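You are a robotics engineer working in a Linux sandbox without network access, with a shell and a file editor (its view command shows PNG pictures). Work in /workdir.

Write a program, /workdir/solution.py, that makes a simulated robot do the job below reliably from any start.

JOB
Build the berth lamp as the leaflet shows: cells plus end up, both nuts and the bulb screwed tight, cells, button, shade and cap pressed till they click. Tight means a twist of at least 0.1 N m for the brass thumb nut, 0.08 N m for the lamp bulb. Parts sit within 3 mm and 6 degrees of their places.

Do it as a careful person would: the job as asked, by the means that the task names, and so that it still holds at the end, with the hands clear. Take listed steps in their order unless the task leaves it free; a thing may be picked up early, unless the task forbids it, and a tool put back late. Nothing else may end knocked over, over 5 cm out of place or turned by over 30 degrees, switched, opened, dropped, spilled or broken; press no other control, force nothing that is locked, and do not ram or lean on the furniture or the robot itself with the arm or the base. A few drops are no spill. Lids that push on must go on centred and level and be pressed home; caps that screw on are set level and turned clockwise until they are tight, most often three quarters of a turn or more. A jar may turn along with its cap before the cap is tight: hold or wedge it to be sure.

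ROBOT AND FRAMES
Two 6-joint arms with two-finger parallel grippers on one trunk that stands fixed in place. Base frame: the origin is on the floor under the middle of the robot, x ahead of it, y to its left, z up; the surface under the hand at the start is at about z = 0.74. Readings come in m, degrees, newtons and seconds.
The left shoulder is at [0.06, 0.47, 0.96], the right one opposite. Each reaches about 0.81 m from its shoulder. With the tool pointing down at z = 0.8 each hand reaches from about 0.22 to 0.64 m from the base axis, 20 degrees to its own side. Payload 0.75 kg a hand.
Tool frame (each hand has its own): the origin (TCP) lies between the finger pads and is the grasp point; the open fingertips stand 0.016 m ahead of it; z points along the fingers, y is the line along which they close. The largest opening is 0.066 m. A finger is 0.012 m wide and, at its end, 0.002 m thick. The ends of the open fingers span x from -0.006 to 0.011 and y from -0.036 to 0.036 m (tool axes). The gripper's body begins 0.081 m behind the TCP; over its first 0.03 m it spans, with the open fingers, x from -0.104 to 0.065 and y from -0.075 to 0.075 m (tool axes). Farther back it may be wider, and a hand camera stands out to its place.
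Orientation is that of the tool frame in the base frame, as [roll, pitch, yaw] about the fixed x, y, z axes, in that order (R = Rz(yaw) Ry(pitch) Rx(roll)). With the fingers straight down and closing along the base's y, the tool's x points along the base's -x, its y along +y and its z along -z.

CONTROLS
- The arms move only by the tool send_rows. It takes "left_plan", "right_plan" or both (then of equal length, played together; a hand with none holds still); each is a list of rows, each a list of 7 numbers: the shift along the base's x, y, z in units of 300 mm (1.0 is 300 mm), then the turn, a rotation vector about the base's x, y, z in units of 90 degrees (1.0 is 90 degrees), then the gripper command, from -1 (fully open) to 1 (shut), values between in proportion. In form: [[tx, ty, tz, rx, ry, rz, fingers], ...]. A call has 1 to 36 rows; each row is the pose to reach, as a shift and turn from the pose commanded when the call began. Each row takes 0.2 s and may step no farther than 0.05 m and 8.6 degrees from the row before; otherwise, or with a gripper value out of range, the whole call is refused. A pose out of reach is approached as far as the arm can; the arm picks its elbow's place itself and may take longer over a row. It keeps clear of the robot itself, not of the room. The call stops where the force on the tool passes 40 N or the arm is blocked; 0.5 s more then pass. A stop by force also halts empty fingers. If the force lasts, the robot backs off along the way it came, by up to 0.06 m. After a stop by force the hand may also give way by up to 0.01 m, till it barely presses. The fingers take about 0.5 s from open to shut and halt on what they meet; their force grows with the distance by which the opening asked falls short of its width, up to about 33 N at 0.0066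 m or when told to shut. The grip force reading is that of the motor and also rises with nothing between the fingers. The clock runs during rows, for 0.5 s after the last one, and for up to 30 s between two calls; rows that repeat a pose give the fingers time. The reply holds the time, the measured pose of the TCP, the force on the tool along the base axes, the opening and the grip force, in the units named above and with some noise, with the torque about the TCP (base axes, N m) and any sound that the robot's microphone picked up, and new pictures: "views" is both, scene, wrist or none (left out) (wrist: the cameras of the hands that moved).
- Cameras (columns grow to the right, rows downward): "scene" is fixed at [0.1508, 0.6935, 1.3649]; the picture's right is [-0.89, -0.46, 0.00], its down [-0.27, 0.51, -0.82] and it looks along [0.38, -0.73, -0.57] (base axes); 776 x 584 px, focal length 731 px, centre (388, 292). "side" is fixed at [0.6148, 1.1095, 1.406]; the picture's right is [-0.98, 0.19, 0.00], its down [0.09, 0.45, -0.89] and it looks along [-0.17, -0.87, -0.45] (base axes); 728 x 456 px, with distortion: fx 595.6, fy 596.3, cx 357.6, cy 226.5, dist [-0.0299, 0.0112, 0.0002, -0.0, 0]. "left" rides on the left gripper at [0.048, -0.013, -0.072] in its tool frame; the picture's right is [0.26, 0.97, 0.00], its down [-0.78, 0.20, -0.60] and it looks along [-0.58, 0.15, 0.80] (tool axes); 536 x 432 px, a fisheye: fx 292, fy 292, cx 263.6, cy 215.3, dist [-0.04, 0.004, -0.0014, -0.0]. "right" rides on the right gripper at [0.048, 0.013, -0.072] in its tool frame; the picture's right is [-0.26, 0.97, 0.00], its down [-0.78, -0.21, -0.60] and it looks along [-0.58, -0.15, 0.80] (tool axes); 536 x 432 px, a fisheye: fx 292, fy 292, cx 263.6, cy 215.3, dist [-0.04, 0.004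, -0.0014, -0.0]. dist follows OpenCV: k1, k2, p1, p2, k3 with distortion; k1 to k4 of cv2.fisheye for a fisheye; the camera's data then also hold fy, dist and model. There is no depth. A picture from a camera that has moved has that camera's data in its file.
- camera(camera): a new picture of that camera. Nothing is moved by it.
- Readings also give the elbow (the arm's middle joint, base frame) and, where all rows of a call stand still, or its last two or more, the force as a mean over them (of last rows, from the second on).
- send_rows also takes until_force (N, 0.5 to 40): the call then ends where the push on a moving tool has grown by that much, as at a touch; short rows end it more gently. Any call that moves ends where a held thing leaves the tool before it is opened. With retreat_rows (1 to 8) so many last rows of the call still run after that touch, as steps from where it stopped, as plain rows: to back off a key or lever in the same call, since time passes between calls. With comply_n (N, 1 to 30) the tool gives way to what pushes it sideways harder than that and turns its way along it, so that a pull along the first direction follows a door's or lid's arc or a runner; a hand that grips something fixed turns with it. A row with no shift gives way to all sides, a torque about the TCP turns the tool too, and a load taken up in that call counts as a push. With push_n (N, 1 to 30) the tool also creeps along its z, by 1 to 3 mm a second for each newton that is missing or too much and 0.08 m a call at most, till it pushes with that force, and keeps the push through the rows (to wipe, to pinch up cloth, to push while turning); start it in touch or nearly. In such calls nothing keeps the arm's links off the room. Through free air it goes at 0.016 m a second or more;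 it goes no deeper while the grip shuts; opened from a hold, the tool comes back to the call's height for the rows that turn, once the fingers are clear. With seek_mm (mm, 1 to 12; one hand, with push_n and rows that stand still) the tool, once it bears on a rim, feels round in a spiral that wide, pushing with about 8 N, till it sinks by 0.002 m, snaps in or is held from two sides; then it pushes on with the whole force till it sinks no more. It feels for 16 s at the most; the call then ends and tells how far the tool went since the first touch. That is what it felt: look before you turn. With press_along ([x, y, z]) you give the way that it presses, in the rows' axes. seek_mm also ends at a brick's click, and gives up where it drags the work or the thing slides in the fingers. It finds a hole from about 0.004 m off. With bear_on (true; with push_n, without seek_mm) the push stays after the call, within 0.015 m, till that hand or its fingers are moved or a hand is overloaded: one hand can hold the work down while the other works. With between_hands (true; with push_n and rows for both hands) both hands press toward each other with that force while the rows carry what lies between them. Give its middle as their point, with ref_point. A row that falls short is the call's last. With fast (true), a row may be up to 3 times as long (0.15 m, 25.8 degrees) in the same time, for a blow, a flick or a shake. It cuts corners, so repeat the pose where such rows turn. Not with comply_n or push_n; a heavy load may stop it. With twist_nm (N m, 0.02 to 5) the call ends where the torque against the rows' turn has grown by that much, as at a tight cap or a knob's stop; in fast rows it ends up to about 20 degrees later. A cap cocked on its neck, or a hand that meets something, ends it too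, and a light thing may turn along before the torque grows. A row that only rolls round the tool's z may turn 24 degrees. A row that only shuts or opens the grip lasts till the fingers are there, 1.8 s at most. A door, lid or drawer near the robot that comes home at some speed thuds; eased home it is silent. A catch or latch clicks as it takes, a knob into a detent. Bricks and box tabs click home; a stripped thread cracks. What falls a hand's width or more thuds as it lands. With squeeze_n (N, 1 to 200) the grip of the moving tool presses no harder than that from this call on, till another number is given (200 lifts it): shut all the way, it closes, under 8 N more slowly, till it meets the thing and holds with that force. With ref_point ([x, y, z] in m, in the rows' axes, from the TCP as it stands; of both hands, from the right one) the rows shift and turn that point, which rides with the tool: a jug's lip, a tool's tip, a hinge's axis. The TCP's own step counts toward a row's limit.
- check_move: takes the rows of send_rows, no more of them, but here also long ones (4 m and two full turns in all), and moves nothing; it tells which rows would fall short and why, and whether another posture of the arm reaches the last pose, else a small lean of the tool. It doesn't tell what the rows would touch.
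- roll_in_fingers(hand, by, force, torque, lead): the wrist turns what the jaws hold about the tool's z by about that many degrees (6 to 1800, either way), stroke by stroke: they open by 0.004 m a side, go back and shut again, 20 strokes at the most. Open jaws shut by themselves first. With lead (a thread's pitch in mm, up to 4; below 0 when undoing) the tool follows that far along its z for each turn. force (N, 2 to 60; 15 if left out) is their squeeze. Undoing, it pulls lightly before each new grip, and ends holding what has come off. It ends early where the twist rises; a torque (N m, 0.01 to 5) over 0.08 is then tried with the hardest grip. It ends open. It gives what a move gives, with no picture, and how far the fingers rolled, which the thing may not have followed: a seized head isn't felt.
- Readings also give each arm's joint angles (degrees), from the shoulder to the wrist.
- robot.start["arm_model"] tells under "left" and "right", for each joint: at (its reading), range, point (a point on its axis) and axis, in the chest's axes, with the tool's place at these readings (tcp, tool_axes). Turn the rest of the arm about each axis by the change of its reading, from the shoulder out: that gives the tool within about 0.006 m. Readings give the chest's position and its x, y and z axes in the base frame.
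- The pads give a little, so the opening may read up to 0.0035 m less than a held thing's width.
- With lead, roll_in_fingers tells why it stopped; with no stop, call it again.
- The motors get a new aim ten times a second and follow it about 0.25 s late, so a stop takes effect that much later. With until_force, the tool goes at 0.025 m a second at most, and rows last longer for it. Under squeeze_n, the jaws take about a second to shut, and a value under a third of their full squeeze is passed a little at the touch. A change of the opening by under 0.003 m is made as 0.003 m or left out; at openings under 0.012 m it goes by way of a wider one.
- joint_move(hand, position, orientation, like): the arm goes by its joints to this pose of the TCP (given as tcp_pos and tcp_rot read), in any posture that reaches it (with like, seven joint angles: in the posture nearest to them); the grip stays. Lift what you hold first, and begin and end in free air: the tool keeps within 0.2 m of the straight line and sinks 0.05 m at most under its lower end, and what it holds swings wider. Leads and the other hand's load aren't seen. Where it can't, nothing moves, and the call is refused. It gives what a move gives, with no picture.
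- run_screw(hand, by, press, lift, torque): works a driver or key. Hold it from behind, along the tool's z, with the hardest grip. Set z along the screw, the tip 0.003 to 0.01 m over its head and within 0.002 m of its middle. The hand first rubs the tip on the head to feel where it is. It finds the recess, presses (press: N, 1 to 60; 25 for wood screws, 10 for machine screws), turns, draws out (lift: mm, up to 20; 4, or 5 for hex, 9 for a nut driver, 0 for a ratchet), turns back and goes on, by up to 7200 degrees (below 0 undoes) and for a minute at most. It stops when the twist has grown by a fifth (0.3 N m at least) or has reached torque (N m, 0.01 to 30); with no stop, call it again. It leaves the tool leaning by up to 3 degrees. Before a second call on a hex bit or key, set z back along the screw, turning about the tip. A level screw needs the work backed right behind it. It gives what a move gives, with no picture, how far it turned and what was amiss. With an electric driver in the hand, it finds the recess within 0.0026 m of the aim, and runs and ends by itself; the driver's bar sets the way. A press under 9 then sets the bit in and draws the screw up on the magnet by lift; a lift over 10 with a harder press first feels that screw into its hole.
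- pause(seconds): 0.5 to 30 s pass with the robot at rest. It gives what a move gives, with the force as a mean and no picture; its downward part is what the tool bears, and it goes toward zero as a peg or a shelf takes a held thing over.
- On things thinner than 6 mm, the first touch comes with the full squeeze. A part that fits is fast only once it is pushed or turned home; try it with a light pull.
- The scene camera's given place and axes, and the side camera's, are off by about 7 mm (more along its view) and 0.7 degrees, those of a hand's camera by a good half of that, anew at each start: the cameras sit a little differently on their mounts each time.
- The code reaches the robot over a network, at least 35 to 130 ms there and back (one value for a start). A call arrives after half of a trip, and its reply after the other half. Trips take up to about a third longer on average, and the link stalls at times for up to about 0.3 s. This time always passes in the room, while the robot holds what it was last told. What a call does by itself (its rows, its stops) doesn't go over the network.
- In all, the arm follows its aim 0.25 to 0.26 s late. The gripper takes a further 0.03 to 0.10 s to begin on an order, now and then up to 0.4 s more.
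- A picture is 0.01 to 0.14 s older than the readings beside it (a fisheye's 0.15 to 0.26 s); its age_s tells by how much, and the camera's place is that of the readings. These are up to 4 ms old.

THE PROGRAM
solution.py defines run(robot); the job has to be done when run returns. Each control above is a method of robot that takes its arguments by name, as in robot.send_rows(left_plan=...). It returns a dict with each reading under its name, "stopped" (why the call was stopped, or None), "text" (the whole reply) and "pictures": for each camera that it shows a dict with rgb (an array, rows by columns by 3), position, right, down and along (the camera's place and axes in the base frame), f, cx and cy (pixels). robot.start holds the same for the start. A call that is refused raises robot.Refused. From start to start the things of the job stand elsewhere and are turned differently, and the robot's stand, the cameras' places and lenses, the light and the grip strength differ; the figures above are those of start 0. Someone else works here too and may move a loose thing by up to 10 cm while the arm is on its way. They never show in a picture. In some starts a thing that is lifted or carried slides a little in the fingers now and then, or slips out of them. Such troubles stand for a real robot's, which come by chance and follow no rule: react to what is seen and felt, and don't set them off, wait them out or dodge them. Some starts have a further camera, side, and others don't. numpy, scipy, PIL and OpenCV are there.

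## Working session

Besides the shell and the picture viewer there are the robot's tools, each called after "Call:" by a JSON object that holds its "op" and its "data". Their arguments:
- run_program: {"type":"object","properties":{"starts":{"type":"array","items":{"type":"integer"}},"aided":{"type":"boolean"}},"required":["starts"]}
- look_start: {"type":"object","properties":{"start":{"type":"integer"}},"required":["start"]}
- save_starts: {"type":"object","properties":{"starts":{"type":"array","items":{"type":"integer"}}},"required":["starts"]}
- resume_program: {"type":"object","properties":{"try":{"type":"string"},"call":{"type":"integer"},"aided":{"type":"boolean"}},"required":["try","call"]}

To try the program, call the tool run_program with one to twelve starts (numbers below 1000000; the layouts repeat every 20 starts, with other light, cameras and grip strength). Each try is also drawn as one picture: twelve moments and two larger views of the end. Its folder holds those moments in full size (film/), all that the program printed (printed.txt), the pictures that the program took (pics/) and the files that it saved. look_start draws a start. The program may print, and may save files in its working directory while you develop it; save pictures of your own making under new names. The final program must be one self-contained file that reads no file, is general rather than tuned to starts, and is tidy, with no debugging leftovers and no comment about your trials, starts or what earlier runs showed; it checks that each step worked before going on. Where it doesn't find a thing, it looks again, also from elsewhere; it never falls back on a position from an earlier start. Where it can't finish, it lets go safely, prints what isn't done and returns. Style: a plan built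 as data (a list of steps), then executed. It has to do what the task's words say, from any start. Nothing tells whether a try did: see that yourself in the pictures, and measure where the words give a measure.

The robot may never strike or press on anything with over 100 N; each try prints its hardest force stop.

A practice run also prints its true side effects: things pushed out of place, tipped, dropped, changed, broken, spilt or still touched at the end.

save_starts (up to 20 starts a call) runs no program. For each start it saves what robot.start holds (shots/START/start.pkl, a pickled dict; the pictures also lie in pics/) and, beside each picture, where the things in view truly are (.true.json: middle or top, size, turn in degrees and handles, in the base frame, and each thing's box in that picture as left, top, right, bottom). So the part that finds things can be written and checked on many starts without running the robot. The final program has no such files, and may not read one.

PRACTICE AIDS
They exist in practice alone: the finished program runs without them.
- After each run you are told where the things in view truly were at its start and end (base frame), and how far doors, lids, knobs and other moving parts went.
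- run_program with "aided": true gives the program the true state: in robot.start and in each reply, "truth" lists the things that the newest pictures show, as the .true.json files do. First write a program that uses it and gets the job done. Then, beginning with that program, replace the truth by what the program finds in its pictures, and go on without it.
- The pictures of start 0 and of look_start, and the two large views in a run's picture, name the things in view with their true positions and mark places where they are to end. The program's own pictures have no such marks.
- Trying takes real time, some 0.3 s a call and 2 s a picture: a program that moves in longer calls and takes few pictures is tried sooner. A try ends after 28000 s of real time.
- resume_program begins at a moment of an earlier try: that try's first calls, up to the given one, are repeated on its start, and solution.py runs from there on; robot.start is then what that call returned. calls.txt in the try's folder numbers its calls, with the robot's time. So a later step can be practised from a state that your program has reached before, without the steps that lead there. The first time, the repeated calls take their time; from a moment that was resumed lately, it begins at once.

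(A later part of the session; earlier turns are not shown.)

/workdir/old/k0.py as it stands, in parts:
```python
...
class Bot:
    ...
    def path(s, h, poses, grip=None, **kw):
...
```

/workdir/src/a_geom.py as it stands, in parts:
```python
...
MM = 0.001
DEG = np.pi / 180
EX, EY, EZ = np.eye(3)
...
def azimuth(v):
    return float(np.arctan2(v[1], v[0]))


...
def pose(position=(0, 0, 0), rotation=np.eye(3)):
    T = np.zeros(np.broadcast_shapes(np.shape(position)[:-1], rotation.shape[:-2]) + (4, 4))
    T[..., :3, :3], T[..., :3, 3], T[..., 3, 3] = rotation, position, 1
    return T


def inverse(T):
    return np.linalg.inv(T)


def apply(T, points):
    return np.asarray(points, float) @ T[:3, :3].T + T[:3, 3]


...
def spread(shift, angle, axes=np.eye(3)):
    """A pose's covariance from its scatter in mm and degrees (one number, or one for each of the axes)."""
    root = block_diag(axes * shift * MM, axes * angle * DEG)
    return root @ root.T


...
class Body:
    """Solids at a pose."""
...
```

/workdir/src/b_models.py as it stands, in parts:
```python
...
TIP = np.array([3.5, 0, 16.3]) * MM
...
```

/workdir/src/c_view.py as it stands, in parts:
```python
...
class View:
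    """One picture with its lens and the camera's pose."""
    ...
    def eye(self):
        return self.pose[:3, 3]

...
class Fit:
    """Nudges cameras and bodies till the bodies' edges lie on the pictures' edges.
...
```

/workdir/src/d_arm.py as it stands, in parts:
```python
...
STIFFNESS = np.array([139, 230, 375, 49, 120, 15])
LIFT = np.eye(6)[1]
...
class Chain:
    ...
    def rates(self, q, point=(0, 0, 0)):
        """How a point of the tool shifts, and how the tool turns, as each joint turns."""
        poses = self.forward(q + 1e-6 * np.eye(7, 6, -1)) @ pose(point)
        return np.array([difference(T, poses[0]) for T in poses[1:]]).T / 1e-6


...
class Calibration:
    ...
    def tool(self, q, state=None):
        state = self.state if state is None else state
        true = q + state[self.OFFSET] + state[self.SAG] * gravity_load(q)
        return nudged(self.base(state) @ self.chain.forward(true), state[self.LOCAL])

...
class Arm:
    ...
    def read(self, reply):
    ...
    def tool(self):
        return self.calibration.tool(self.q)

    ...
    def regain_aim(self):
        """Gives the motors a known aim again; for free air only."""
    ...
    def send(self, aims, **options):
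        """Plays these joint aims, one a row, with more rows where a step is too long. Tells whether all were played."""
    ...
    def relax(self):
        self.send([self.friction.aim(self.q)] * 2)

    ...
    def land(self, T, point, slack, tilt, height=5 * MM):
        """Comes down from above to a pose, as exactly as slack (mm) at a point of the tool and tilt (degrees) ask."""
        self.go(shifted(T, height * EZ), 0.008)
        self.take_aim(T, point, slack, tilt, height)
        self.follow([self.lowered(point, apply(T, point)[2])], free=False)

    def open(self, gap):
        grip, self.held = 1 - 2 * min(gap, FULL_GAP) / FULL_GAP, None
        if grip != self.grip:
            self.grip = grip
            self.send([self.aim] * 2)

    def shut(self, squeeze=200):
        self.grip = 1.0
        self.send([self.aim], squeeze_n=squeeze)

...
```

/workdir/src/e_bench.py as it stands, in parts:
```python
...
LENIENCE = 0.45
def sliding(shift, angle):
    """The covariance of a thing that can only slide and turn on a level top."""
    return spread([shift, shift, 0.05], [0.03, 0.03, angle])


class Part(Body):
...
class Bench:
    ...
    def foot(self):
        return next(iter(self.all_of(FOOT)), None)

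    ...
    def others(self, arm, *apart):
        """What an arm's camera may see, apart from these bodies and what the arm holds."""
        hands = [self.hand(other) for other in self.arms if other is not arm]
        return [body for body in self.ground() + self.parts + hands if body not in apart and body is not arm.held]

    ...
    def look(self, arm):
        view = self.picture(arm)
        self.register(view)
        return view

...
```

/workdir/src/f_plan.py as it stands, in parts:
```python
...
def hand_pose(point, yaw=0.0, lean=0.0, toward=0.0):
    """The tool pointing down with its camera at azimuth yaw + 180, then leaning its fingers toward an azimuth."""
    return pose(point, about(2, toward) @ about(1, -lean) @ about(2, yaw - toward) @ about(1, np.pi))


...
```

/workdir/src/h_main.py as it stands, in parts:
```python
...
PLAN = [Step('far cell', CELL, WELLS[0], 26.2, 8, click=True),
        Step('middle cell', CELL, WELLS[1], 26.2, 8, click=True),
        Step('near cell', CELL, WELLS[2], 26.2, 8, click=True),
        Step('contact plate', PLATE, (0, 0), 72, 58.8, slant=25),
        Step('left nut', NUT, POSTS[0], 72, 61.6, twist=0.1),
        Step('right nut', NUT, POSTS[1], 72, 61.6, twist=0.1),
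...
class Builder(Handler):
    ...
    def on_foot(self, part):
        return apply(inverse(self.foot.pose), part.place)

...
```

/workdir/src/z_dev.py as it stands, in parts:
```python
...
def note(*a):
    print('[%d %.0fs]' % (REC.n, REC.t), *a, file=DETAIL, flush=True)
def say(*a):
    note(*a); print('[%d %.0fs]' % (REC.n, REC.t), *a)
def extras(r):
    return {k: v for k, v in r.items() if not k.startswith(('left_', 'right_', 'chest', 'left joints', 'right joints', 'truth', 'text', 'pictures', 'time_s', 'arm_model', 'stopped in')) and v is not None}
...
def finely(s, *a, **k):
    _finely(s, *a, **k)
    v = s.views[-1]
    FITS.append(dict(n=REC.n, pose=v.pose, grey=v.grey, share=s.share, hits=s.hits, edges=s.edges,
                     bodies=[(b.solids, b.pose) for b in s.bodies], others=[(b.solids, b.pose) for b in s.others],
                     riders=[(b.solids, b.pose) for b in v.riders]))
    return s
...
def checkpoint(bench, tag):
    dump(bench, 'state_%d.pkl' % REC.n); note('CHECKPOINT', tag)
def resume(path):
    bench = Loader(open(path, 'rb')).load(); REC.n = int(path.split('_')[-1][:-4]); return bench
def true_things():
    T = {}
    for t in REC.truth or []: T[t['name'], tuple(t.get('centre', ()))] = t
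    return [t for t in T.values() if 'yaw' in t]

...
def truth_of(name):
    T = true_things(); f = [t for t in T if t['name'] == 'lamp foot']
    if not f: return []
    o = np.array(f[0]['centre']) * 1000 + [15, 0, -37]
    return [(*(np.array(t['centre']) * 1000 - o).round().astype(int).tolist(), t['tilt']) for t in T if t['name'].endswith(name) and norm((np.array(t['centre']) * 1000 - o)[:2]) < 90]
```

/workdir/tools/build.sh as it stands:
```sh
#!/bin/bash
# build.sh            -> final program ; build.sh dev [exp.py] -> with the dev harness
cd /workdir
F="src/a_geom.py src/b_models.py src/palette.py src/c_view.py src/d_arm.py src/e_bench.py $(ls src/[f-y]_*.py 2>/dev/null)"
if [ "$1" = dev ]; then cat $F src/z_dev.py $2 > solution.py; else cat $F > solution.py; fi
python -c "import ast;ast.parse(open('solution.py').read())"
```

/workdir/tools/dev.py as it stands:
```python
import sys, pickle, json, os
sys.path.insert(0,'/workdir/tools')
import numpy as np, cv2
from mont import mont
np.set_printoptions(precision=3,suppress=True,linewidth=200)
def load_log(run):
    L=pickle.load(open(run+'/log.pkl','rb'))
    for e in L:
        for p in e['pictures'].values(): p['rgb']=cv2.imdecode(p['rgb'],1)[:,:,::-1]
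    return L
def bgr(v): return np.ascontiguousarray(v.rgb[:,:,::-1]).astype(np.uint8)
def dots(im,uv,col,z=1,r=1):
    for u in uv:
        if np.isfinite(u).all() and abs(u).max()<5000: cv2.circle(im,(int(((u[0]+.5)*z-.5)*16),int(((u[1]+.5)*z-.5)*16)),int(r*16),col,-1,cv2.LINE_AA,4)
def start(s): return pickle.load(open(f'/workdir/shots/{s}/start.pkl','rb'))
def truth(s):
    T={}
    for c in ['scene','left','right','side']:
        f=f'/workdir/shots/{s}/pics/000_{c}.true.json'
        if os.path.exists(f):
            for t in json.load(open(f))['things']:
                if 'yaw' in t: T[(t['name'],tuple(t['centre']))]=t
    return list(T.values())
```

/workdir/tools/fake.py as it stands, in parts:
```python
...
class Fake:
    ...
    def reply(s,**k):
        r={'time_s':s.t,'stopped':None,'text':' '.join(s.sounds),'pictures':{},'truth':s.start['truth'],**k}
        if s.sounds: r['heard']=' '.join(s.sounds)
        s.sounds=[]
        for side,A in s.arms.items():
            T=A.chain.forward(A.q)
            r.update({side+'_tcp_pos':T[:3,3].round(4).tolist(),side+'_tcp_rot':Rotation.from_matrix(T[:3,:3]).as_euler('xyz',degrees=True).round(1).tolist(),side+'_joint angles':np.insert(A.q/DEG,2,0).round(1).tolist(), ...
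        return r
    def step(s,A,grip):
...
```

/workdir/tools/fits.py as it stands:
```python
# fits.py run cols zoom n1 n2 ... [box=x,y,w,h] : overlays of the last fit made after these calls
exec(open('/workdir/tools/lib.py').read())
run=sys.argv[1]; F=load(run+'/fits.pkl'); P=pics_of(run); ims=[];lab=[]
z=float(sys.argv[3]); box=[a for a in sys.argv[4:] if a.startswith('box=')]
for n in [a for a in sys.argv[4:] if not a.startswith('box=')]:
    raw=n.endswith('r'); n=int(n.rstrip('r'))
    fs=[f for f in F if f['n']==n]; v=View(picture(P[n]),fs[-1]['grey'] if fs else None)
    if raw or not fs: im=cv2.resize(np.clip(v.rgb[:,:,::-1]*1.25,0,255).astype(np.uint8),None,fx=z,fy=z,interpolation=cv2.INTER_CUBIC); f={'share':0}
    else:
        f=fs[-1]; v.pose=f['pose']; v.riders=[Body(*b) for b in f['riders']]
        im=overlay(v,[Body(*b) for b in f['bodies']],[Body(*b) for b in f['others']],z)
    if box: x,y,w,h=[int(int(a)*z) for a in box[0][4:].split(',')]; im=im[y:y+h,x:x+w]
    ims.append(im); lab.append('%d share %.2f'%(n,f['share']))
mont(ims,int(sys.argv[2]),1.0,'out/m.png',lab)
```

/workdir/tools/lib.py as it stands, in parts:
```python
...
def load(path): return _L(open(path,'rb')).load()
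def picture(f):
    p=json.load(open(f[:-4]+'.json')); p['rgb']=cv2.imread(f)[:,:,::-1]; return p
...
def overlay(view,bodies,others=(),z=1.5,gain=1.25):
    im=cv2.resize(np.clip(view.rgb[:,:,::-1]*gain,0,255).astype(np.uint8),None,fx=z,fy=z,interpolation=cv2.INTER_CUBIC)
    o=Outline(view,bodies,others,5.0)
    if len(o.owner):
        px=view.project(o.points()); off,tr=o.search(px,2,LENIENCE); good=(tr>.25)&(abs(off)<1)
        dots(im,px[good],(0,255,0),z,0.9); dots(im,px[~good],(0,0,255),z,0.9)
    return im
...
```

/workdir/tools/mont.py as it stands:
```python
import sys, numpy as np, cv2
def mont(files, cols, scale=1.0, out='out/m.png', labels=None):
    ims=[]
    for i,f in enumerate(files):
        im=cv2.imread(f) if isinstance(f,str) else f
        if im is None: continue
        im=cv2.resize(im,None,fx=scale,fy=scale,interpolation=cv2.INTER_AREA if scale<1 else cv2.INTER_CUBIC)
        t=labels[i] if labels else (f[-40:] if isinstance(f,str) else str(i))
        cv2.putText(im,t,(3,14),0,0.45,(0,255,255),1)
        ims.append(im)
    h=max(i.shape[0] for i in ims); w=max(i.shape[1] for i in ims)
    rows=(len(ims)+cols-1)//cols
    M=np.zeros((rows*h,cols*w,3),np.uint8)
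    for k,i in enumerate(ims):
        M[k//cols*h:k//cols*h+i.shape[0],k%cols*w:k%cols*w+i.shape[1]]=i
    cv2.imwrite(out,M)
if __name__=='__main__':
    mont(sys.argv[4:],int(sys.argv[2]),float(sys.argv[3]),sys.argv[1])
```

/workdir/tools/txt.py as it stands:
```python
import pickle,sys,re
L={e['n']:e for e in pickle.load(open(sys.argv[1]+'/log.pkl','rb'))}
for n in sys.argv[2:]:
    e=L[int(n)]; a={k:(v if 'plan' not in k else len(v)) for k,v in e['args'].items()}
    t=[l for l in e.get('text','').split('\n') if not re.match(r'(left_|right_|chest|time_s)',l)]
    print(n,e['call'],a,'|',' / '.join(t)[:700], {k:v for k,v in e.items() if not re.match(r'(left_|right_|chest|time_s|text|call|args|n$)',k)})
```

View /workdir/runs/013_start2/film/11_1758s.png

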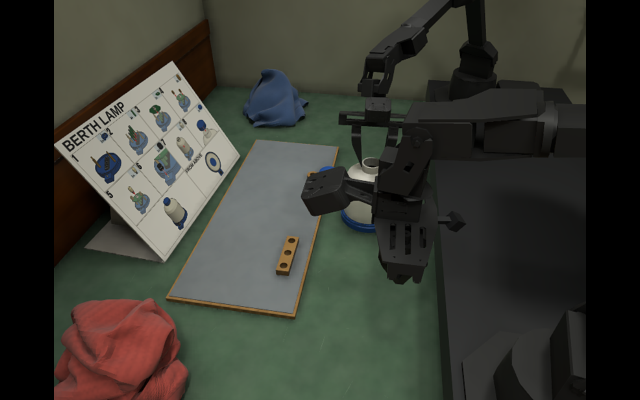

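```bash
cd /workdir; cat > exp/e11.py <<'EOF'

def twist(arm, angle, pitch, push, pace=8, **options):
    ROLL = np.eye(6)[5] * arm.chain.signs[5]
    rate = arm.chain.rates(arm.q)[2, 1]
    aim = arm.friction.aim(arm.q, LIFT) + LIFT * (-rate * push / STIFFNESS[1])
    n = int(abs(angle) / (pace * DEG)) + 1
    aims = [aim + (LIFT * -pitch * angle / (2 * np.pi) / rate + ROLL * angle) * k / n for k in range(n + 1)]
    q0 = arm.q; z0 = arm.tool[:3, 3]
    ok = arm.send(aims + aims[-1:], **options)
    say('twist', ok, 'turned %.1f' % ((arm.q - q0) @ ROLL / DEG), 'lag %.2f' % ((arm.aim - arm.q) @ ROLL / DEG), 'moved', (arm.tool[:3, 3] - z0) / MM, 'tq', arm.reply[arm.side + '_torque'], 'gap %.1f' % (arm.gap / MM), extras(arm.reply))
    return ok

def back(arm, to):
    ROLL = np.eye(6)[5] * arm.chain.signs[5]
    arm.send([arm.aim + ROLL * (to - arm.aim @ ROLL)] * 2)

def seen(b, arm, step, part):
    view = b.look(arm)
    twin = Part(part.kind, b.foot.pose @ pose(step.at + b.on_foot(part)[2] * EZ))
    fit = Fit([view], [twin], {twin: spread([0.2, 0.2, 2], [0.5, 0.5, 1])}, b.others(arm, part), 3.0).finely((5, 3, 2, 2), LENIENCE)
    part.pose = twin.pose
    say('   seen z %.1f share %.2f' % (b.on_foot(part)[2] / MM, fit.share), 'axis in tool', apply(inverse(arm.tool), part.place + 0.018 * EZ) / MM, 'tilt', arm.tool[:2, 2] / DEG, truth_of(part.kind.name[-3:]), [(t['centre'], t['yaw']) for t in true_things() if t['name'] == 'lamp foot'])

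def experiment(robot):
    b = resume('/workdir/runs/013_start2/state_451.pkl')
    arm = next(a for a in b.arms if a.held); step = PLAN[4]; part, arm.held = arm.held, None
    ROLL = np.eye(6)[5] * arm.chain.signs[5]
    say('q', arm.q / DEG, 'tilt', arm.tool[:2, 2] / DEG, 'in hand', arm.in_hand[:3, 3] / MM)
    for k in range(12):
        ok = twist(arm, 135 * DEG - arm.q @ ROLL, 0.8 * MM, 3, twist_nm=0.06)
        if not ok:
            for t in (0.08, 0.1, 0.12, 0.14):
                if arm.q @ ROLL < 150 * DEG: twist(arm, 15 * DEG, 0.8 * MM, 3, 2, twist_nm=t)
        arm.relax(); arm.open(0.028)
        b.foot_doubt = sliding(1.5, 1.5)
        seen(b, arm, step, part)
        if not ok and k > 5: break
        back(arm, -135 * DEG)
        seen(b, arm, step, part)
        arm.shut()
EOF
tools/build.sh dev exp/e11.py
```

```text
(no output)
```

Call:
{"op": "resume_program", "data": {"try": "013_start2", "call": 451, "aided": true}}

```text
start 2: the program ran to its end; ended at 832 s after 61 calls; force stops 0; side effects: none; picture: runs/014_start2/film.png
truly, at the start (base frame, m): contact plate middle [0.593, 0.19, 0.76], turned -78.0 degrees; green cell middle [0.48, 0.397, 0.747], turned -57.0 degrees; green cell middle [0.41, 0.185, 0.747], turned 3.0 degrees; green cell middle [0.396, 0.139, 0.747], turned -52.0 degrees; brass thumb nut middle [0.474, 0.296, 0.761], turned -70.0 degrees; brass thumb nut middle [0.571, 0.314, 0.761], turned -29.0 degrees; lamp bulb middle [0.545, -0.315, 0.752], turned -8.0 degrees; dimmer button middle [0.39, -0.205, 0.748], turned -180.0 degrees; lamp shade middle [0.598, -0.12, 0.815], turned -90.0 degrees; shade cap middle [0.434, -0.113, 0.762], turned 62.0 degrees; lamp foot middle [0.533,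 0.03, 0.789], turned -90.0 degrees; lamp parts board middle [0.553, 0.03, 0.753], turned -90.0 degrees
truly, at the end (base frame, m): contact plate middle [0.299, 0.021, 0.808], turned -103.0 degrees; green cell middle [0.274, 0.028, 0.773], turned 151.0 degrees; green cell middle [0.299, 0.022, 0.773], turned 103.0 degrees; green cell middle [0.324, 0.016, 0.773], turned 75.0 degrees; brass thumb nut middle [0.308, 0.06, 0.814], turned -24.0 degrees; brass thumb nut middle [0.571, 0.314, 0.761], turned -29.0 degrees; lamp bulb middle [0.545, -0.315, 0.752], turned -8.0 degrees; dimmer button middle [0.39, -0.205, 0.748], turned -180.0 degrees; lamp shade middle [0.598, -0.12, 0.815], turned -90.0 degrees; shade cap middle [0.434, -0.113, 0.762], turned 62.0 degrees; lamp foot middle [0.285, 0.025, 0.777], turned -103.0 degrees; lamp parts board middle [0.553, 0.03, 0.753], turned -90.0 degrees
1 744s]    seen z 64.7 share 0.61 axis in tool [ 0.49 -0.27  5.07] tilt [-1.36 -2.2 ] [(0, 40, 78, 0)] [([0.302, 0.017, 0.777], -91.0)]
[473 753s] twist True turned 269.1 lag 0.41 moved [-0.05  0.27 -1.84] tq [0.14, -0.14, 0.01] gap 16.8 {}
[476 755s]    seen z 64.3 share 0.64 axis in tool [ 0.55 -0.5   4.01] tilt [-1.18 -2.28] [(0, 40, 77, 0)] [([0.302, 0.017, 0.777], -91.0)]
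[478 758s]    seen z 64.0 share 0.67 axis in tool [0.57 0.87 4.58] tilt [-1.19 -2.38] [(0, 40, 77, 0)] [([0.302, 0.017, 0.777], -91.0)]
[480 767s] twist True turned 269.3 lag 0.38 moved [ 0.85  0.53 -1.47] tq [0.08, -0.19, 0.08] gap 16.5 {}
[483 769s]    seen z 63.7 share 0.65 axis in tool [-0.61  0.14  3.38] tilt [-1.1  -2.25] [(0, 39, 76, 0)] [([0.303, 0.018, 0.777], -91.0)]
[485 772s]    seen z 63.7 share 0.56 axis in tool [0.56 1.15 3.62] tilt [-1.1  -2.34] [(0, 39, 76, 0)] [([0.303, 0.018, 0.777], -91.0)]
[487 781s] twist True turned 269.4 lag 0.28 moved [ 1.03  0.46 -1.56] tq [0.12, -0.16, 0.03] gap 16.5 {}
[490 784s]    seen z 63.3 share 0.64 axis in tool [-0.27  0.57  2.63] tilt [-0.88 -2.12] [(2, 40, 76, 0)] [([0.303, 0.018, 0.777], -92.0)]
[492 787s]    seen z 63.1 share 0.46 axis in tool [1.03 1.47 2.85] tilt [-0.85 -2.4 ] [(2, 40, 76, 0)] [([0.303, 0.018, 0.777], -92.0)]
[494 796s] twist True turned 269.2 lag 0.39 moved [-0.1  -0.14 -1.63] tq [0.21, 0.08, 0.05] gap 16.8 {}
[497 798s]    seen z 62.1 share 0.56 axis in tool [-0.86 -0.23  2.27] tilt [-0.65 -2.45] [(2, 39, 75, 0)] [([0.304, 0.018, 0.777], -93.0)]
[499 802s]    seen z 62.2 share 0.68 axis in tool [0.42 0.24 2.5 ] tilt [-1.01 -2.42] [(2, 39, 75, 0)] [([0.304, 0.018, 0.777], -93.0)]
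[501 810s] twist True turned 269.5 lag 0.15 moved [ 0.81  0.4  -1.59] tq [0.41, 0.08, 0.02] gap 16.5 {}
[504 812s]    seen z 61.6 share 0.63 axis in tool [-1.18  1.1   1.72] tilt [-0.75 -2.15] [(2, 39, 74, 0)] [([0.305, 0.018, 0.777], -93.0)]
[506 816s]    seen z 61.4 share 0.59 axis in tool [-0.05  0.97  2.08] tilt [-1.02 -2.64] [(2, 39, 74, 0)] [([0.305, 0.018, 0.777], -93.0)]
[508 827s] twist False turned 269.1 lag 0.00 moved [ 3.81 -0.09 -1.47] tq [0.2, 0.11, 0.0] gap 0.0 {'stopped': 'stopped in row 36 (left hand): the held thing left the tool; the commanded pose is now the measured one'}
[509 830s] twist True turned 15.4 lag -0.45 moved [ 0.53 -0.74  0.36] tq [-0.14, -0.11, 0.04] gap 0.0 {}
[512 832s]    seen z 62.0 share 0.12 axis in tool [-5.2   0.34  2.15] tilt [-1.   -3.53] [(8, 35, 74, 0)] [([0.285, 0.025, 0.777], -103.0)]
```

```bash
cd /workdir; cut -c1-250 runs/014_start2/detail.txt | grep -v "look left"; ls runs/014_start2/pics | wc -l; python tools/txt.py runs/014_start2 508 509
```

```text
[451 703s] q [ 57.28  33.92  84.53   3.33  59.3  -33.86] tilt [-1.3  -2.27] in hand [ 0.95  0.35 26.78]
[452 708s] twist True turned 100.6 lag 0.48 moved [-0.82  0.97 -0.66] tq [0.46, 0.11, 0.02] gap 17.0 {}
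[455 710s]    seen z 66.3 share 0.65 axis in tool [ 0.53 -0.27  6.66] tilt [-1.25 -2.2 ] [(1, 40, 79, 0)] [([0.301, 0.017, 0.777], -91.0)]
[457 713s]    seen z 66.1 share 0.61 axis in tool [ 0.89 -0.16  6.97] tilt [-1.28 -2.1 ] [(1, 40, 79, 0)] [([0.301, 0.017, 0.777], -91.0)]
[459 722s] twist True turned 269.5 lag 0.27 moved [ 0.09  0.06 -1.6 ] tq [0.19, 0.02, 0.11] gap 17.0 {}
[462 724s]    seen z 66.5 share 0.61 axis in tool [0.2 0.2 4.3] tilt [-0.99 -2.17] [(0, 40, 78, 0)] [([0.302, 0.017, 0.777], -91.0)]
[464 727s]    seen z 65.6 share 0.59 axis in tool [ 1.32 -0.47  5.77] tilt [-1.34 -2.07] [(0, 40, 78, 0)] [([0.302, 0.017, 0.777], -91.0)]
[466 738s] twist True turned 269.1 lag 0.37 moved [-0.33 -0.28 -1.37] tq [0.11, -0.02, 0.05] gap 17.0 {}
[469 740s]    seen z 65.1 share 0.64 axis in tool [ 0.01 -0.15  4.54] tilt [-1.09 -2.24] [(0, 40, 78, 0)] [([0.302, 0.017, 0.777], -91.0)]
[471 744s]    seen z 64.7 share 0.61 axis in tool [ 0.49 -0.27  5.07] tilt [-1.36 -2.2 ] [(0, 40, 78, 0)] [([0.302, 0.017, 0.777], -91.0)]
[473 753s] twist True turned 269.1 lag 0.41 moved [-0.05  0.27 -1.84] tq [0.14, -0.14, 0.01] gap 16.8 {}
[476 755s]    seen z 64.3 share 0.64 axis in tool [ 0.55 -0.5   4.01] tilt [-1.18 -2.28] [(0, 40, 77, 0)] [([0.302, 0.017, 0.777], -91.0)]
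[478 758s]    seen z 64.0 share 0.67 axis in tool [0.57 0.87 4.58] tilt [-1.19 -2.38] [(0, 40, 77, 0)] [([0.302, 0.017, 0.777], -91.0)]
[480 767s] twist True turned 269.3 lag 0.38 moved [ 0.85  0.53 -1.47] tq [0.08, -0.19, 0.08] gap 16.5 {}
[483 769s]    seen z 63.7 share 0.65 axis in tool [-0.61  0.14  3.38] tilt [-1.1  -2.25] [(0, 39, 76, 0)] [([0.303, 0.018, 0.777], -91.0)]
[485 772s]    seen z 63.7 share 0.56 axis in tool [0.56 1.15 3.62] tilt [-1.1  -2.34] [(0, 39, 76, 0)] [([0.303, 0.018, 0.777], -91.0)]
[487 781s] twist True turned 269.4 lag 0.28 moved [ 1.03  0.46 -1.56] tq [0.12, -0.16, 0.03] gap 16.5 {}
[490 784s]    seen z 63.3 share 0.64 axis in tool [-0.27  0.57  2.63] tilt [-0.88 -2.12] [(2, 40, 76, 0)] [([0.303, 0.018, 0.777], -92.0)]
[492 787s]    seen z 63.1 share 0.46 axis in tool [1.03 1.47 2.85] tilt [-0.85 -2.4 ] [(2, 40, 76, 0)] [([0.303, 0.018, 0.777], -92.0)]
[494 796s] twist True turned 269.2 lag 0.39 moved [-0.1  -0.14 -1.63] tq [0.21, 0.08, 0.05] gap 16.8 {}
[497 798s]    seen z 62.1 share 0.56 axis in tool [-0.86 -0.23  2.27] tilt [-0.65 -2.45] [(2, 39, 75, 0)] [([0.304, 0.018, 0.777], -93.0)]
[499 802s]    seen z 62.2 share 0.68 axis in tool [0.42 0.24 2.5 ] tilt [-1.01 -2.42] [(2, 39, 75, 0)] [([0.304, 0.018, 0.777], -93.0)]
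[501 810s] twist True turned 269.5 lag 0.15 moved [ 0.81  0.4  -1.59] tq [0.41, 0.08, 0.02] gap 16.5 {}
[504 812s]    seen z 61.6 share 0.63 axis in tool [-1.18  1.1   1.72] tilt [-0.75 -2.15] [(2, 39, 74, 0)] [([0.305, 0.018, 0.777], -93.0)]
[506 816s]    seen z 61.4 share 0.59 axis in tool [-0.05  0.97  2.08] tilt [-1.02 -2.64] [(2, 39, 74, 0)] [([0.305, 0.018, 0.777], -93.0)]
[508 827s] twist False turned 269.1 lag 0.00 moved [ 3.81 -0.09 -1.47] tq [0.2, 0.11, 0.0] gap 0.0 {'stopped': 'stopped in row 36 (left hand): the held thing left the tool; the commanded pose is now the measured one'}
[509 830s] twist True turned 15.4 lag -0.45 moved [ 0.53 -0.74  0.36] tq [-0.14, -0.11, 0.04] gap 0.0 {}
[512 832s]    seen z 62.0 share 0.12 axis in tool [-5.2   0.34  2.15] tilt [-1.   -3.53] [(8, 35, 74, 0)] [([0.285, 0.025, 0.777], -103.0)]
[512 832s] cpu 2.677880138
36
508 send_rows {'left_plan': 36, 'views': 'none', 'twist_nm': 0.06} | left joints allow a turn about the tool's z of: [40.0, -310.0] / stopped in row 36 (left hand): the held thing left the tool; the commanded pose is now the measured one {'stopped': 'stopped in row 36 (left hand): the held thing left the tool; the commanded pose is now the measured one', "left joints allow a turn about the tool's z of": [40.0, -310.0], 'stopped in row 36 (left hand)': 'the held thing left the tool; the commanded pose is now the measured one'}
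509 send_rows {'left_plan': 10, 'views': 'none', 'twist_nm': 0.08} | left joints allow a turn about the tool's z of: [20.0, -320.0] {'stopped': None, "left joints allow a turn about the tool's z of": [20.0, -320.0]}
```

```bash
cd /workdir; cat > exp/e11.py <<'EOF'

def twist(arm, angle, pitch, push, pace=8, **options):
    ROLL = np.eye(6)[5] * arm.chain.signs[5]
    rate = arm.chain.rates(arm.q)[2, 1]
    aim = arm.friction.aim(arm.q, LIFT) + LIFT * (-rate * push / STIFFNESS[1])
    n = int(abs(angle) / (pace * DEG)) + 1
    aims = [aim + (LIFT * -pitch * angle / (2 * np.pi) / rate + ROLL * angle) * k / n for k in range(1, n + 1)]
    q0 = arm.q; z0 = arm.tool[:3, 3]
    ok = arm.send(aims + aims[-1:], **options)
    note('twist', ok, 'turned %.1f' % ((arm.q - q0) @ ROLL / DEG), 'lag %.2f' % ((arm.aim - arm.q) @ ROLL / DEG), 'moved', (arm.tool[:3, 3] - z0) / MM, 'tq', arm.reply[arm.side + '_torque'], 'gap %.1f' % (arm.gap / MM), arm.reply['stopped'])
    return ok

def back(arm, to):
    ROLL = np.eye(6)[5] * arm.chain.signs[5]
    arm.send([arm.aim + ROLL * (to - arm.aim @ ROLL)] * 2)

def seen(b, arm, step, part):
    view = b.look(arm)
    twin = Part(part.kind, b.foot.pose @ pose(step.at + b.on_foot(part)[2] * EZ))
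    fit = Fit([view], [twin], {twin: spread([0.2, 0.2, 2], [0.5, 0.5, 1])}, b.others(arm, part), 3.0).finely((5, 3, 2, 2), LENIENCE)
    part.pose = twin.pose
    note('   seen z %.1f share %.2f' % (b.on_foot(part)[2] / MM, fit.share), 'axis in tool', apply(inverse(arm.tool), part.place + 0.016 * EZ) / MM, 'tilt', arm.tool[:2, 2] / DEG, truth_of(part.kind.name[-3:]), [(t['centre'], t['yaw']) for t in true_things() if t['name'] == 'lamp foot'], [t['yaw'] for t in true_things() if t['name'].endswith('nut') and t['centre'][2] > 0.8])

def centre(b, arm, step, part, x):
    point = np.array([x, 0, TIP[2]])
    T = hand_pose(part.place + 0.016 * EZ, azimuth(-arm.tool[:3, 0])) @ pose(-point)
    arm.land(T, point, 0.6, 1.2, 3 * MM)

def experiment(robot):
    b = resume('/workdir/runs/013_start2/state_451.pkl')
    arm = next(a for a in b.arms if a.held); step = PLAN[4]; part, arm.held = arm.held, None
    ROLL = np.eye(6)[5] * arm.chain.signs[5]
    for k in range(12):
        if k < 7:
            ok = twist(arm, 135 * DEG - arm.q @ ROLL, 0.8 * MM, 1, twist_nm=0.03)
        else:
            while arm.q @ ROLL < 130 * DEG:
                ok = twist(arm, 20 * DEG, 0.8 * MM, 1, twist_nm=0.03)
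                seen(b, arm, step, part)
                if not ok: break
        arm.relax(); arm.open(0.028)
        b.foot_doubt = sliding(1.5, 1.5)
        if not ok and k > 5: break
        back(arm, -135 * DEG)
        seen(b, arm, step, part)
        arm.regain_aim()
        centre(b, arm, step, part, 0.5 * MM)
        arm.shut()
        seen(b, arm, step, part)
    back(arm, 0); arm.regain_aim()
    seen(b, arm, step, part)
    centre(b, arm, step, part, 3.5 * MM)
    arm.shut()
    seen(b, arm, step, part)
    checkpoint(b, 'seated')
    aim = arm.friction.aim(arm.q, LIFT) + LIFT * (0.45 * 4 / STIFFNESS[1])
    for k in range(1, 16):
        if not arm.send([aim + ROLL * 3 * k * DEG] * 3): break
        note('tighten', k * 3, 'q6 %.2f' % (arm.q @ ROLL / DEG), 'lag %.2f' % ((arm.aim - arm.q) @ ROLL / DEG), 'tq', arm.reply[arm.side + '_torque'], 'gap %.1f' % (arm.gap / MM), arm.tool[:3, 3] / MM, arm.reply.get('heard'))
        seen(b, arm, step, part)
EOF
tools/build.sh dev exp/e11.py
```

```text
(no output)
```

Call:
{"op": "resume_program", "data": {"try": "013_start2", "call": 451, "aided": true}}

```text
start 2: the program ran to its end; ended at 842 s after 104 calls; force stops 0; side effects: lamp nut0 is still touched; picture: runs/015_start2/film.png
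truly, at the start (base frame, m): contact plate middle [0.593, 0.19, 0.76], turned -78.0 degrees; green cell middle [0.48, 0.397, 0.747], turned -57.0 degrees; green cell middle [0.41, 0.185, 0.747], turned 3.0 degrees; green cell middle [0.396, 0.139, 0.747], turned -52.0 degrees; brass thumb nut middle [0.474, 0.296, 0.761], turned -70.0 degrees; brass thumb nut middle [0.571, 0.314, 0.761], turned -29.0 degrees; lamp bulb middle [0.545, -0.315, 0.752], turned -8.0 degrees; dimmer button middle [0.39, -0.205, 0.748], turned -180.0 degrees; lamp shade middle [0.598, -0.12, 0.815], turned -90.0 degrees; shade cap middle [0.434, -0.113, 0.762], turned 62.0 degrees; lamp foot middle [0.533, 0.03, 0.789], turned -90.0 degrees; lamp parts board middle [0.553, 0.03, 0.753], turned -90.0 degrees
truly, at the end (base frame, m): contact plate middle [0.319, 0.017, 0.808], turned -93.0 degrees; green cell middle [0.293, 0.019, 0.773], turned 161.0 degrees; green cell middle [0.319, 0.018, 0.773], turned 113.0 degrees; green cell middle [0.345, 0.016, 0.773], turned 85.0 degrees; brass thumb nut middle [0.321, 0.057, 0.817], turned 16.0 degrees; brass thumb nut middle [0.571, 0.314, 0.761], turned -29.0 degrees; lamp bulb middle [0.545, -0.315, 0.752], turned -8.0 degrees; dimmer button middle [0.39, -0.205, 0.748], turned -180.0 degrees; lamp shade middle [0.598, -0.12, 0.815], turned -90.0 degrees; shade cap middle [0.434, -0.113, 0.762], turned 62.0 degrees; lamp foot middle [0.304, 0.018, 0.777], turned -93.0 degrees; lamp parts board middle [0.553, 0.03, 0.753], turned -90.0 degrees
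```

```bash
cd /workdir; cut -c1-220 runs/015_start2/detail.txt | grep -v "look left"
```

```text
[452 709s] twist True turned 100.6 lag 0.48 moved [-0.95  1.05 -0.6 ] tq [0.15, -0.14, 0.07] gap 17.0 None
[456 714s]    seen z 65.9 share 0.68 axis in tool [ 0.29 -0.28  9.62] tilt [-1.4  -2.12] [(0, 40, 79, 0)] [([0.302, 0.017, 0.777], -91.0)] [-102.0]
[458 717s]    aim True tries 1 [ 0.37 -0.35  0.   -0.13  0.21  0.25]
[461 720s]    seen z 65.7 share 0.60 axis in tool [-0.54 -0.15 17.52] tilt [-0.19 -0.38] [(1, 40, 79, 0)] [([0.302, 0.017, 0.777], -91.0)] [-101.0]
[462 729s] twist True turned 271.4 lag 0.45 moved [ 1.26  0.69 -0.92] tq [-0.13, -0.09, 0.04] gap 16.8 None
[466 734s]    seen z 65.4 share 0.62 axis in tool [-0.19  0.87 17.29] tilt [-0.02 -0.5 ] [(1, 40, 78, 0)] [([0.302, 0.017, 0.777], -91.0)] [-12.0]
[467 736s]    aim True tries 0 [0.36 0.1  0.   0.01 0.01 0.14]
[470 738s]    seen z 65.3 share 0.60 axis in tool [-0.29 -0.24 18.29] tilt [ 0.08 -0.28] [(1, 39, 78, 0)] [([0.303, 0.018, 0.777], -92.0)] [-11.0]
[471 742s] twist False turned 43.4 lag 0.00 moved [-0.56  0.2  -0.18] tq [0.02, -0.07, -0.05] gap 16.8 stopped in row 7 (left hand): the torque grew by the amount asked; the commanded pose is now the measured one
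[475 746s]    seen z 65.4 share 0.67 axis in tool [ 0.8   0.48 20.85] tilt [0.87 0.41] [(1, 39, 78, 0)] [([0.303, 0.018, 0.777], -92.0)] [-55.0]
[478 749s]    aim True tries 1 [ 0.26  0.11  0.    0.09 -0.04 -0.08]
[481 752s]    seen z 65.3 share 0.66 axis in tool [-0.2  -0.28 19.28] tilt [ 0.17 -0.24] [(1, 39, 78, 0)] [([0.303, 0.018, 0.777], -92.0)] [-55.0]
[482 754s] twist False turned 29.0 lag 0.00 moved [-0.39  0.2   0.  ] tq [0.09, 0.01, -0.1] gap 16.5 stopped in row 5 (left hand): the torque grew by the amount asked; the commanded pose is now the measured one
[486 758s]    seen z 65.6 share 0.67 axis in tool [ 0.45  0.22 21.46] tilt [0.78 0.1 ] [(2, 39, 78, 0)] [([0.303, 0.018, 0.777], -92.0)] [-87.0]
[489 761s]    aim True tries 1 [-0.22 -0.36  0.   -0.28  0.17 -0.04]
[492 764s]    seen z 65.7 share 0.56 axis in tool [ 0.09 -0.48 16.71] tilt [-0.17 -0.23] [(2, 39, 78, 0)] [([0.303, 0.018, 0.777], -92.0)] [-87.0]
[493 775s] twist True turned 269.2 lag 0.43 moved [ 0.92  0.88 -0.83] tq [0.17, 0.15, 0.04] gap 16.5 None
[497 780s]    seen z 65.1 share 0.64 axis in tool [ 1.51  0.11 16.5 ] tilt [-0.    0.12] [(2, 39, 77, 0)] [([0.303, 0.018, 0.777], -92.0)] [4.0]
[499 783s]    aim True tries 1 [-0.38  0.46  0.    0.04  0.28  0.07]
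[502 785s]    seen z 65.0 share 0.59 axis in tool [ 0.61 -0.5  18.42] tilt [-0.15 -0.2 ] [(2, 39, 77, 0)] [([0.303, 0.018, 0.777], -92.0)] [4.0]
[503 795s] twist True turned 269.3 lag 0.22 moved [ 0.1   0.28 -0.67] tq [-0.05, -0.16, 0.05] gap 16.5 None
[507 800s]    seen z 64.4 share 0.62 axis in tool [ 1.9  -0.72 17.85] tilt [-0.07  0.16] [(2, 39, 77, 0)] [([0.303, 0.018, 0.777], -92.0)] [94.0]
[509 803s]    aim True tries 1 [ 0.42 -0.29  0.    0.   -0.23  0.01]
[512 806s]    seen z 64.3 share 0.57 axis in tool [ 0.23 -0.3  19.  ] tilt [ 0.31 -0.08] [(2, 39, 77, 0)] [([0.304, 0.018, 0.777], -93.0)] [94.0]
[513 808s] twist False turned 28.8 lag 0.00 moved [-0.17  0.09 -0.1 ] tq [0.02, -0.06, -0.08] gap 16.5 stopped in row 5 (left hand): the torque grew by the amount asked; the commanded pose is now the measured one
[518 814s]    seen z 63.3 share 0.56 axis in tool [ 2.12  1.22 31.07] tilt [-1.23 -0.16] [(2, 39, 77, 0)] [([0.304, 0.018, 0.777], -93.0)] [61.0]
[522 820s]    aim True tries 3 [ 0.53  0.25  0.   -0.2  -0.11 -0.1 ]
[525 822s]    seen z 62.4 share 0.71 axis in tool [ 4.39  0.24 18.7 ] tilt [ 0.24 -0.33] [(2, 40, 77, 0)] [([0.304, 0.018, 0.777], -93.0)] [62.0]
[525 822s] CHECKPOINT seated
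[526 824s] tighten 3 q6 3.47 lag -0.25 tq [0.18, -0.04, -0.01] gap 16.8 [336.52  49.35 837.24] None
[527 824s]    seen z 62.3 share 0.69 axis in tool [ 4.39  0.31 18.75] tilt [ 0.15 -0.42] [(2, 40, 77, 0)] [([0.304, 0.018, 0.777], -93.0)] [59.0]
[528 825s] tighten 6 q6 5.87 lag 0.35 tq [0.24, 0.21, 0.04] gap 16.8 [336.31  49.28 837.25] None
[529 825s]    seen z 62.4 share 0.64 axis in tool [ 4.38  0.44 18.64] tilt [ 0.22 -0.39] [(2, 40, 77, 0)] [([0.304, 0.018, 0.777], -93.0)] [56.0]
[530 826s] tighten 9 q6 8.89 lag 0.32 tq [0.15, 0.17, 0.08] gap 16.8 [336.16  49.21 837.34] None
[531 826s]    seen z 62.4 share 0.62 axis in tool [ 4.5   0.48 18.63] tilt [ 0.22 -0.39] [(2, 40, 77, 0)] [([0.304, 0.018, 0.777], -93.0)] [53.0]
[532 828s] tighten 12 q6 11.59 lag 0.62 tq [0.14, 0.15, 0.07] gap 16.8 [335.89  49.07 837.27] None
[533 828s]    seen z 62.1 share 0.65 axis in tool [ 4.59  0.5  18.9 ] tilt [ 0.2  -0.39] [(2, 40, 77, 0)] [([0.304, 0.018, 0.777], -93.0)] [50.0]
[534 829s] tighten 15 q6 14.98 lag 0.23 tq [0.09, 0.14, 0.05] gap 16.8 [335.71  48.96 837.24] None
[535 829s]    seen z 62.2 share 0.75 axis in tool [ 4.66  0.4  18.74] tilt [ 0.19 -0.4 ] [(2, 40, 77, 0)] [([0.304, 0.018, 0.777], -93.0)] [47.0]
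[536 830s] tighten 18 q6 17.67 lag 0.55 tq [0.12, 0.15, 0.06] gap 16.8 [335.48  48.84 837.23] None
[537 830s]    seen z 62.2 share 0.73 axis in tool [ 4.72  0.35 18.73] tilt [ 0.2  -0.39] [(2, 40, 77, 0)] [([0.304, 0.018, 0.777], -93.0)] [44.0]
[538 832s] tighten 21 q6 20.66 lag 0.56 tq [0.0, 0.1, 0.08] gap 16.8 [335.24  48.78 837.19] None
[539 832s]    seen z 62.1 share 0.83 axis in tool [ 4.55  0.37 18.83] tilt [ 0.2  -0.39] [(2, 40, 77, 0)] [([0.304, 0.018, 0.777], -93.0)] [41.0]
[540 833s] tighten 24 q6 23.68 lag 0.53 tq [0.21, 0.17, 0.08] gap 16.8 [334.98  48.85 837.22] None
[541 833s]    seen z 62.1 share 0.78 axis in tool [ 4.59  0.3  18.85] tilt [ 0.18 -0.37] [(2, 40, 77, 0)] [([0.304, 0.018, 0.777], -93.0)] [38.0]
[542 834s] tighten 27 q6 26.80 lag 0.41 tq [0.2, 0.17, 0.04] gap 16.8 [334.7   49.05 837.19] None
[543 834s]    seen z 61.9 share 0.70 axis in tool [ 4.35  0.25 19.08] tilt [ 0.12 -0.37] [(2, 40, 77, 0)] [([0.304, 0.018, 0.777], -93.0)] [35.0]
[544 836s] tighten 30 q6 29.78 lag 0.43 tq [0.05, 0.04, 0.07] gap 16.8 [334.44  48.91 837.26] None
[545 836s]    seen z 62.3 share 0.66 axis in tool [ 4.64  0.16 18.65] tilt [ 0.12 -0.37] [(2, 39, 77, 0)] [([0.304, 0.018, 0.777], -93.0)] [32.0]
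[546 837s] tighten 33 q6 32.61 lag 0.60 tq [0.03, 0.05, 0.06] gap 16.8 [334.31  48.79 837.24] None
[547 837s]    seen z 62.5 share 0.67 axis in tool [ 4.79  0.06 18.36] tilt [ 0.13 -0.35] [(2, 39, 77, 0)] [([0.304, 0.018, 0.777], -93.0)] [29.0]
[548 838s] tighten 36 q6 35.81 lag 0.41 tq [-0.03, 0.07, 0.06] gap 16.8 [334.16  48.7  837.07] None
[549 838s]    seen z 62.5 share 0.60 axis in tool [ 4.91 -0.03 18.2 ] tilt [ 0.1  -0.33] [(2, 39, 77, 0)] [([0.304, 0.018, 0.777], -93.0)] [26.0]
[550 840s] tighten 39 q6 38.77 lag 0.44 tq [0.03, 0.04, 0.07] gap 16.8 [333.85  48.73 837.02] None
[551 840s]    seen z 62.7 share 0.69 axis in tool [ 5.06 -0.08 17.94] tilt [ 0.04 -0.3 ] [(2, 39, 77, 0)] [([0.304, 0.018, 0.777], -93.0)] [23.0]
[552 841s] tighten 42 q6 41.86 lag 0.35 tq [0.01, 0.03, 0.04] gap 16.8 [333.7   48.65 836.85] None
[553 841s]    seen z 62.7 share 0.69 axis in tool [ 5.22 -0.05 17.7 ] tilt [ 0.04 -0.26] [(2, 39, 77, 0)] [([0.304, 0.018, 0.777], -93.0)] [19.0]
[554 842s] tighten 45 q6 44.81 lag 0.40 tq [-0.08, -0.09, 0.07] gap 16.8 [333.54  48.47 836.84] None
[555 842s]    seen z 62.7 share 0.72 axis in tool [ 5.24 -0.03 17.71] tilt [-0.   -0.27] [(2, 39, 77, 0)] [([0.304, 0.018, 0.777], -93.0)] [16.0]
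[555 842s] cpu 4.2568917840000005
```

```bash
cd /workdir; export OPENBLAS_NUM_THREADS=1; cat > tools/fits2.py <<'EOF'
# fits2.py run first_call cols zoom box n... : like fits.py, for resumed runs; overlays all fits after a call
exec(open('/workdir/tools/lib.py').read())
run=sys.argv[1]; F=load(run+'/fits.pkl'); L=pickle.load(open(run+'/log.pkl','rb'))
files=sorted(f for f in glob.glob(run+'/pics/*.png') if not os.path.basename(f).startswith('000'))
cams=[e for e in L if e['call']=='camera']; P={e['n']:f for e,f in zip(cams,files[len(files)-len(cams):])}
z=float(sys.argv[3]); x,y,w,h=[int(int(a)*z) for a in sys.argv[4].split(',')]; ims=[];lab=[]
for n in sys.argv[5:]:
    raw=n.endswith('r'); first=n.endswith('f'); n=int(n.rstrip('rf'))
    fs=[f for f in F if f['n']==n]; f=fs[0 if first else -1]; v=View(picture(P[n]),f['grey'])
    v.pose=f['pose']; v.riders=[Body(*b) for b in f['riders']]
    im=cv2.resize(np.clip(v.rgb[:,:,::-1]*1.4,0,255).astype(np.uint8),None,fx=z,fy=z,interpolation=cv2.INTER_CUBIC) if raw else overlay(v,[Body(*b) for b in f['bodies']],[Body(*b) for b in f['others']],z)
    ims.append(im[y:y+h,x:x+w]); lab.append('%d share %.2f'%(n,f['share']))
mont(ims,int(sys.argv[2]),1.0,'out/m.png',lab)
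EOF
ls runs/015_start2/pics | head -5; python tools/fits2.py runs/015_start2 3 2.4 165,110,200,210 507 507f 518 518f 539 539f
```

```text
502_left.json
502_left.png
507_left.json
507_left.png
512_left.json
```

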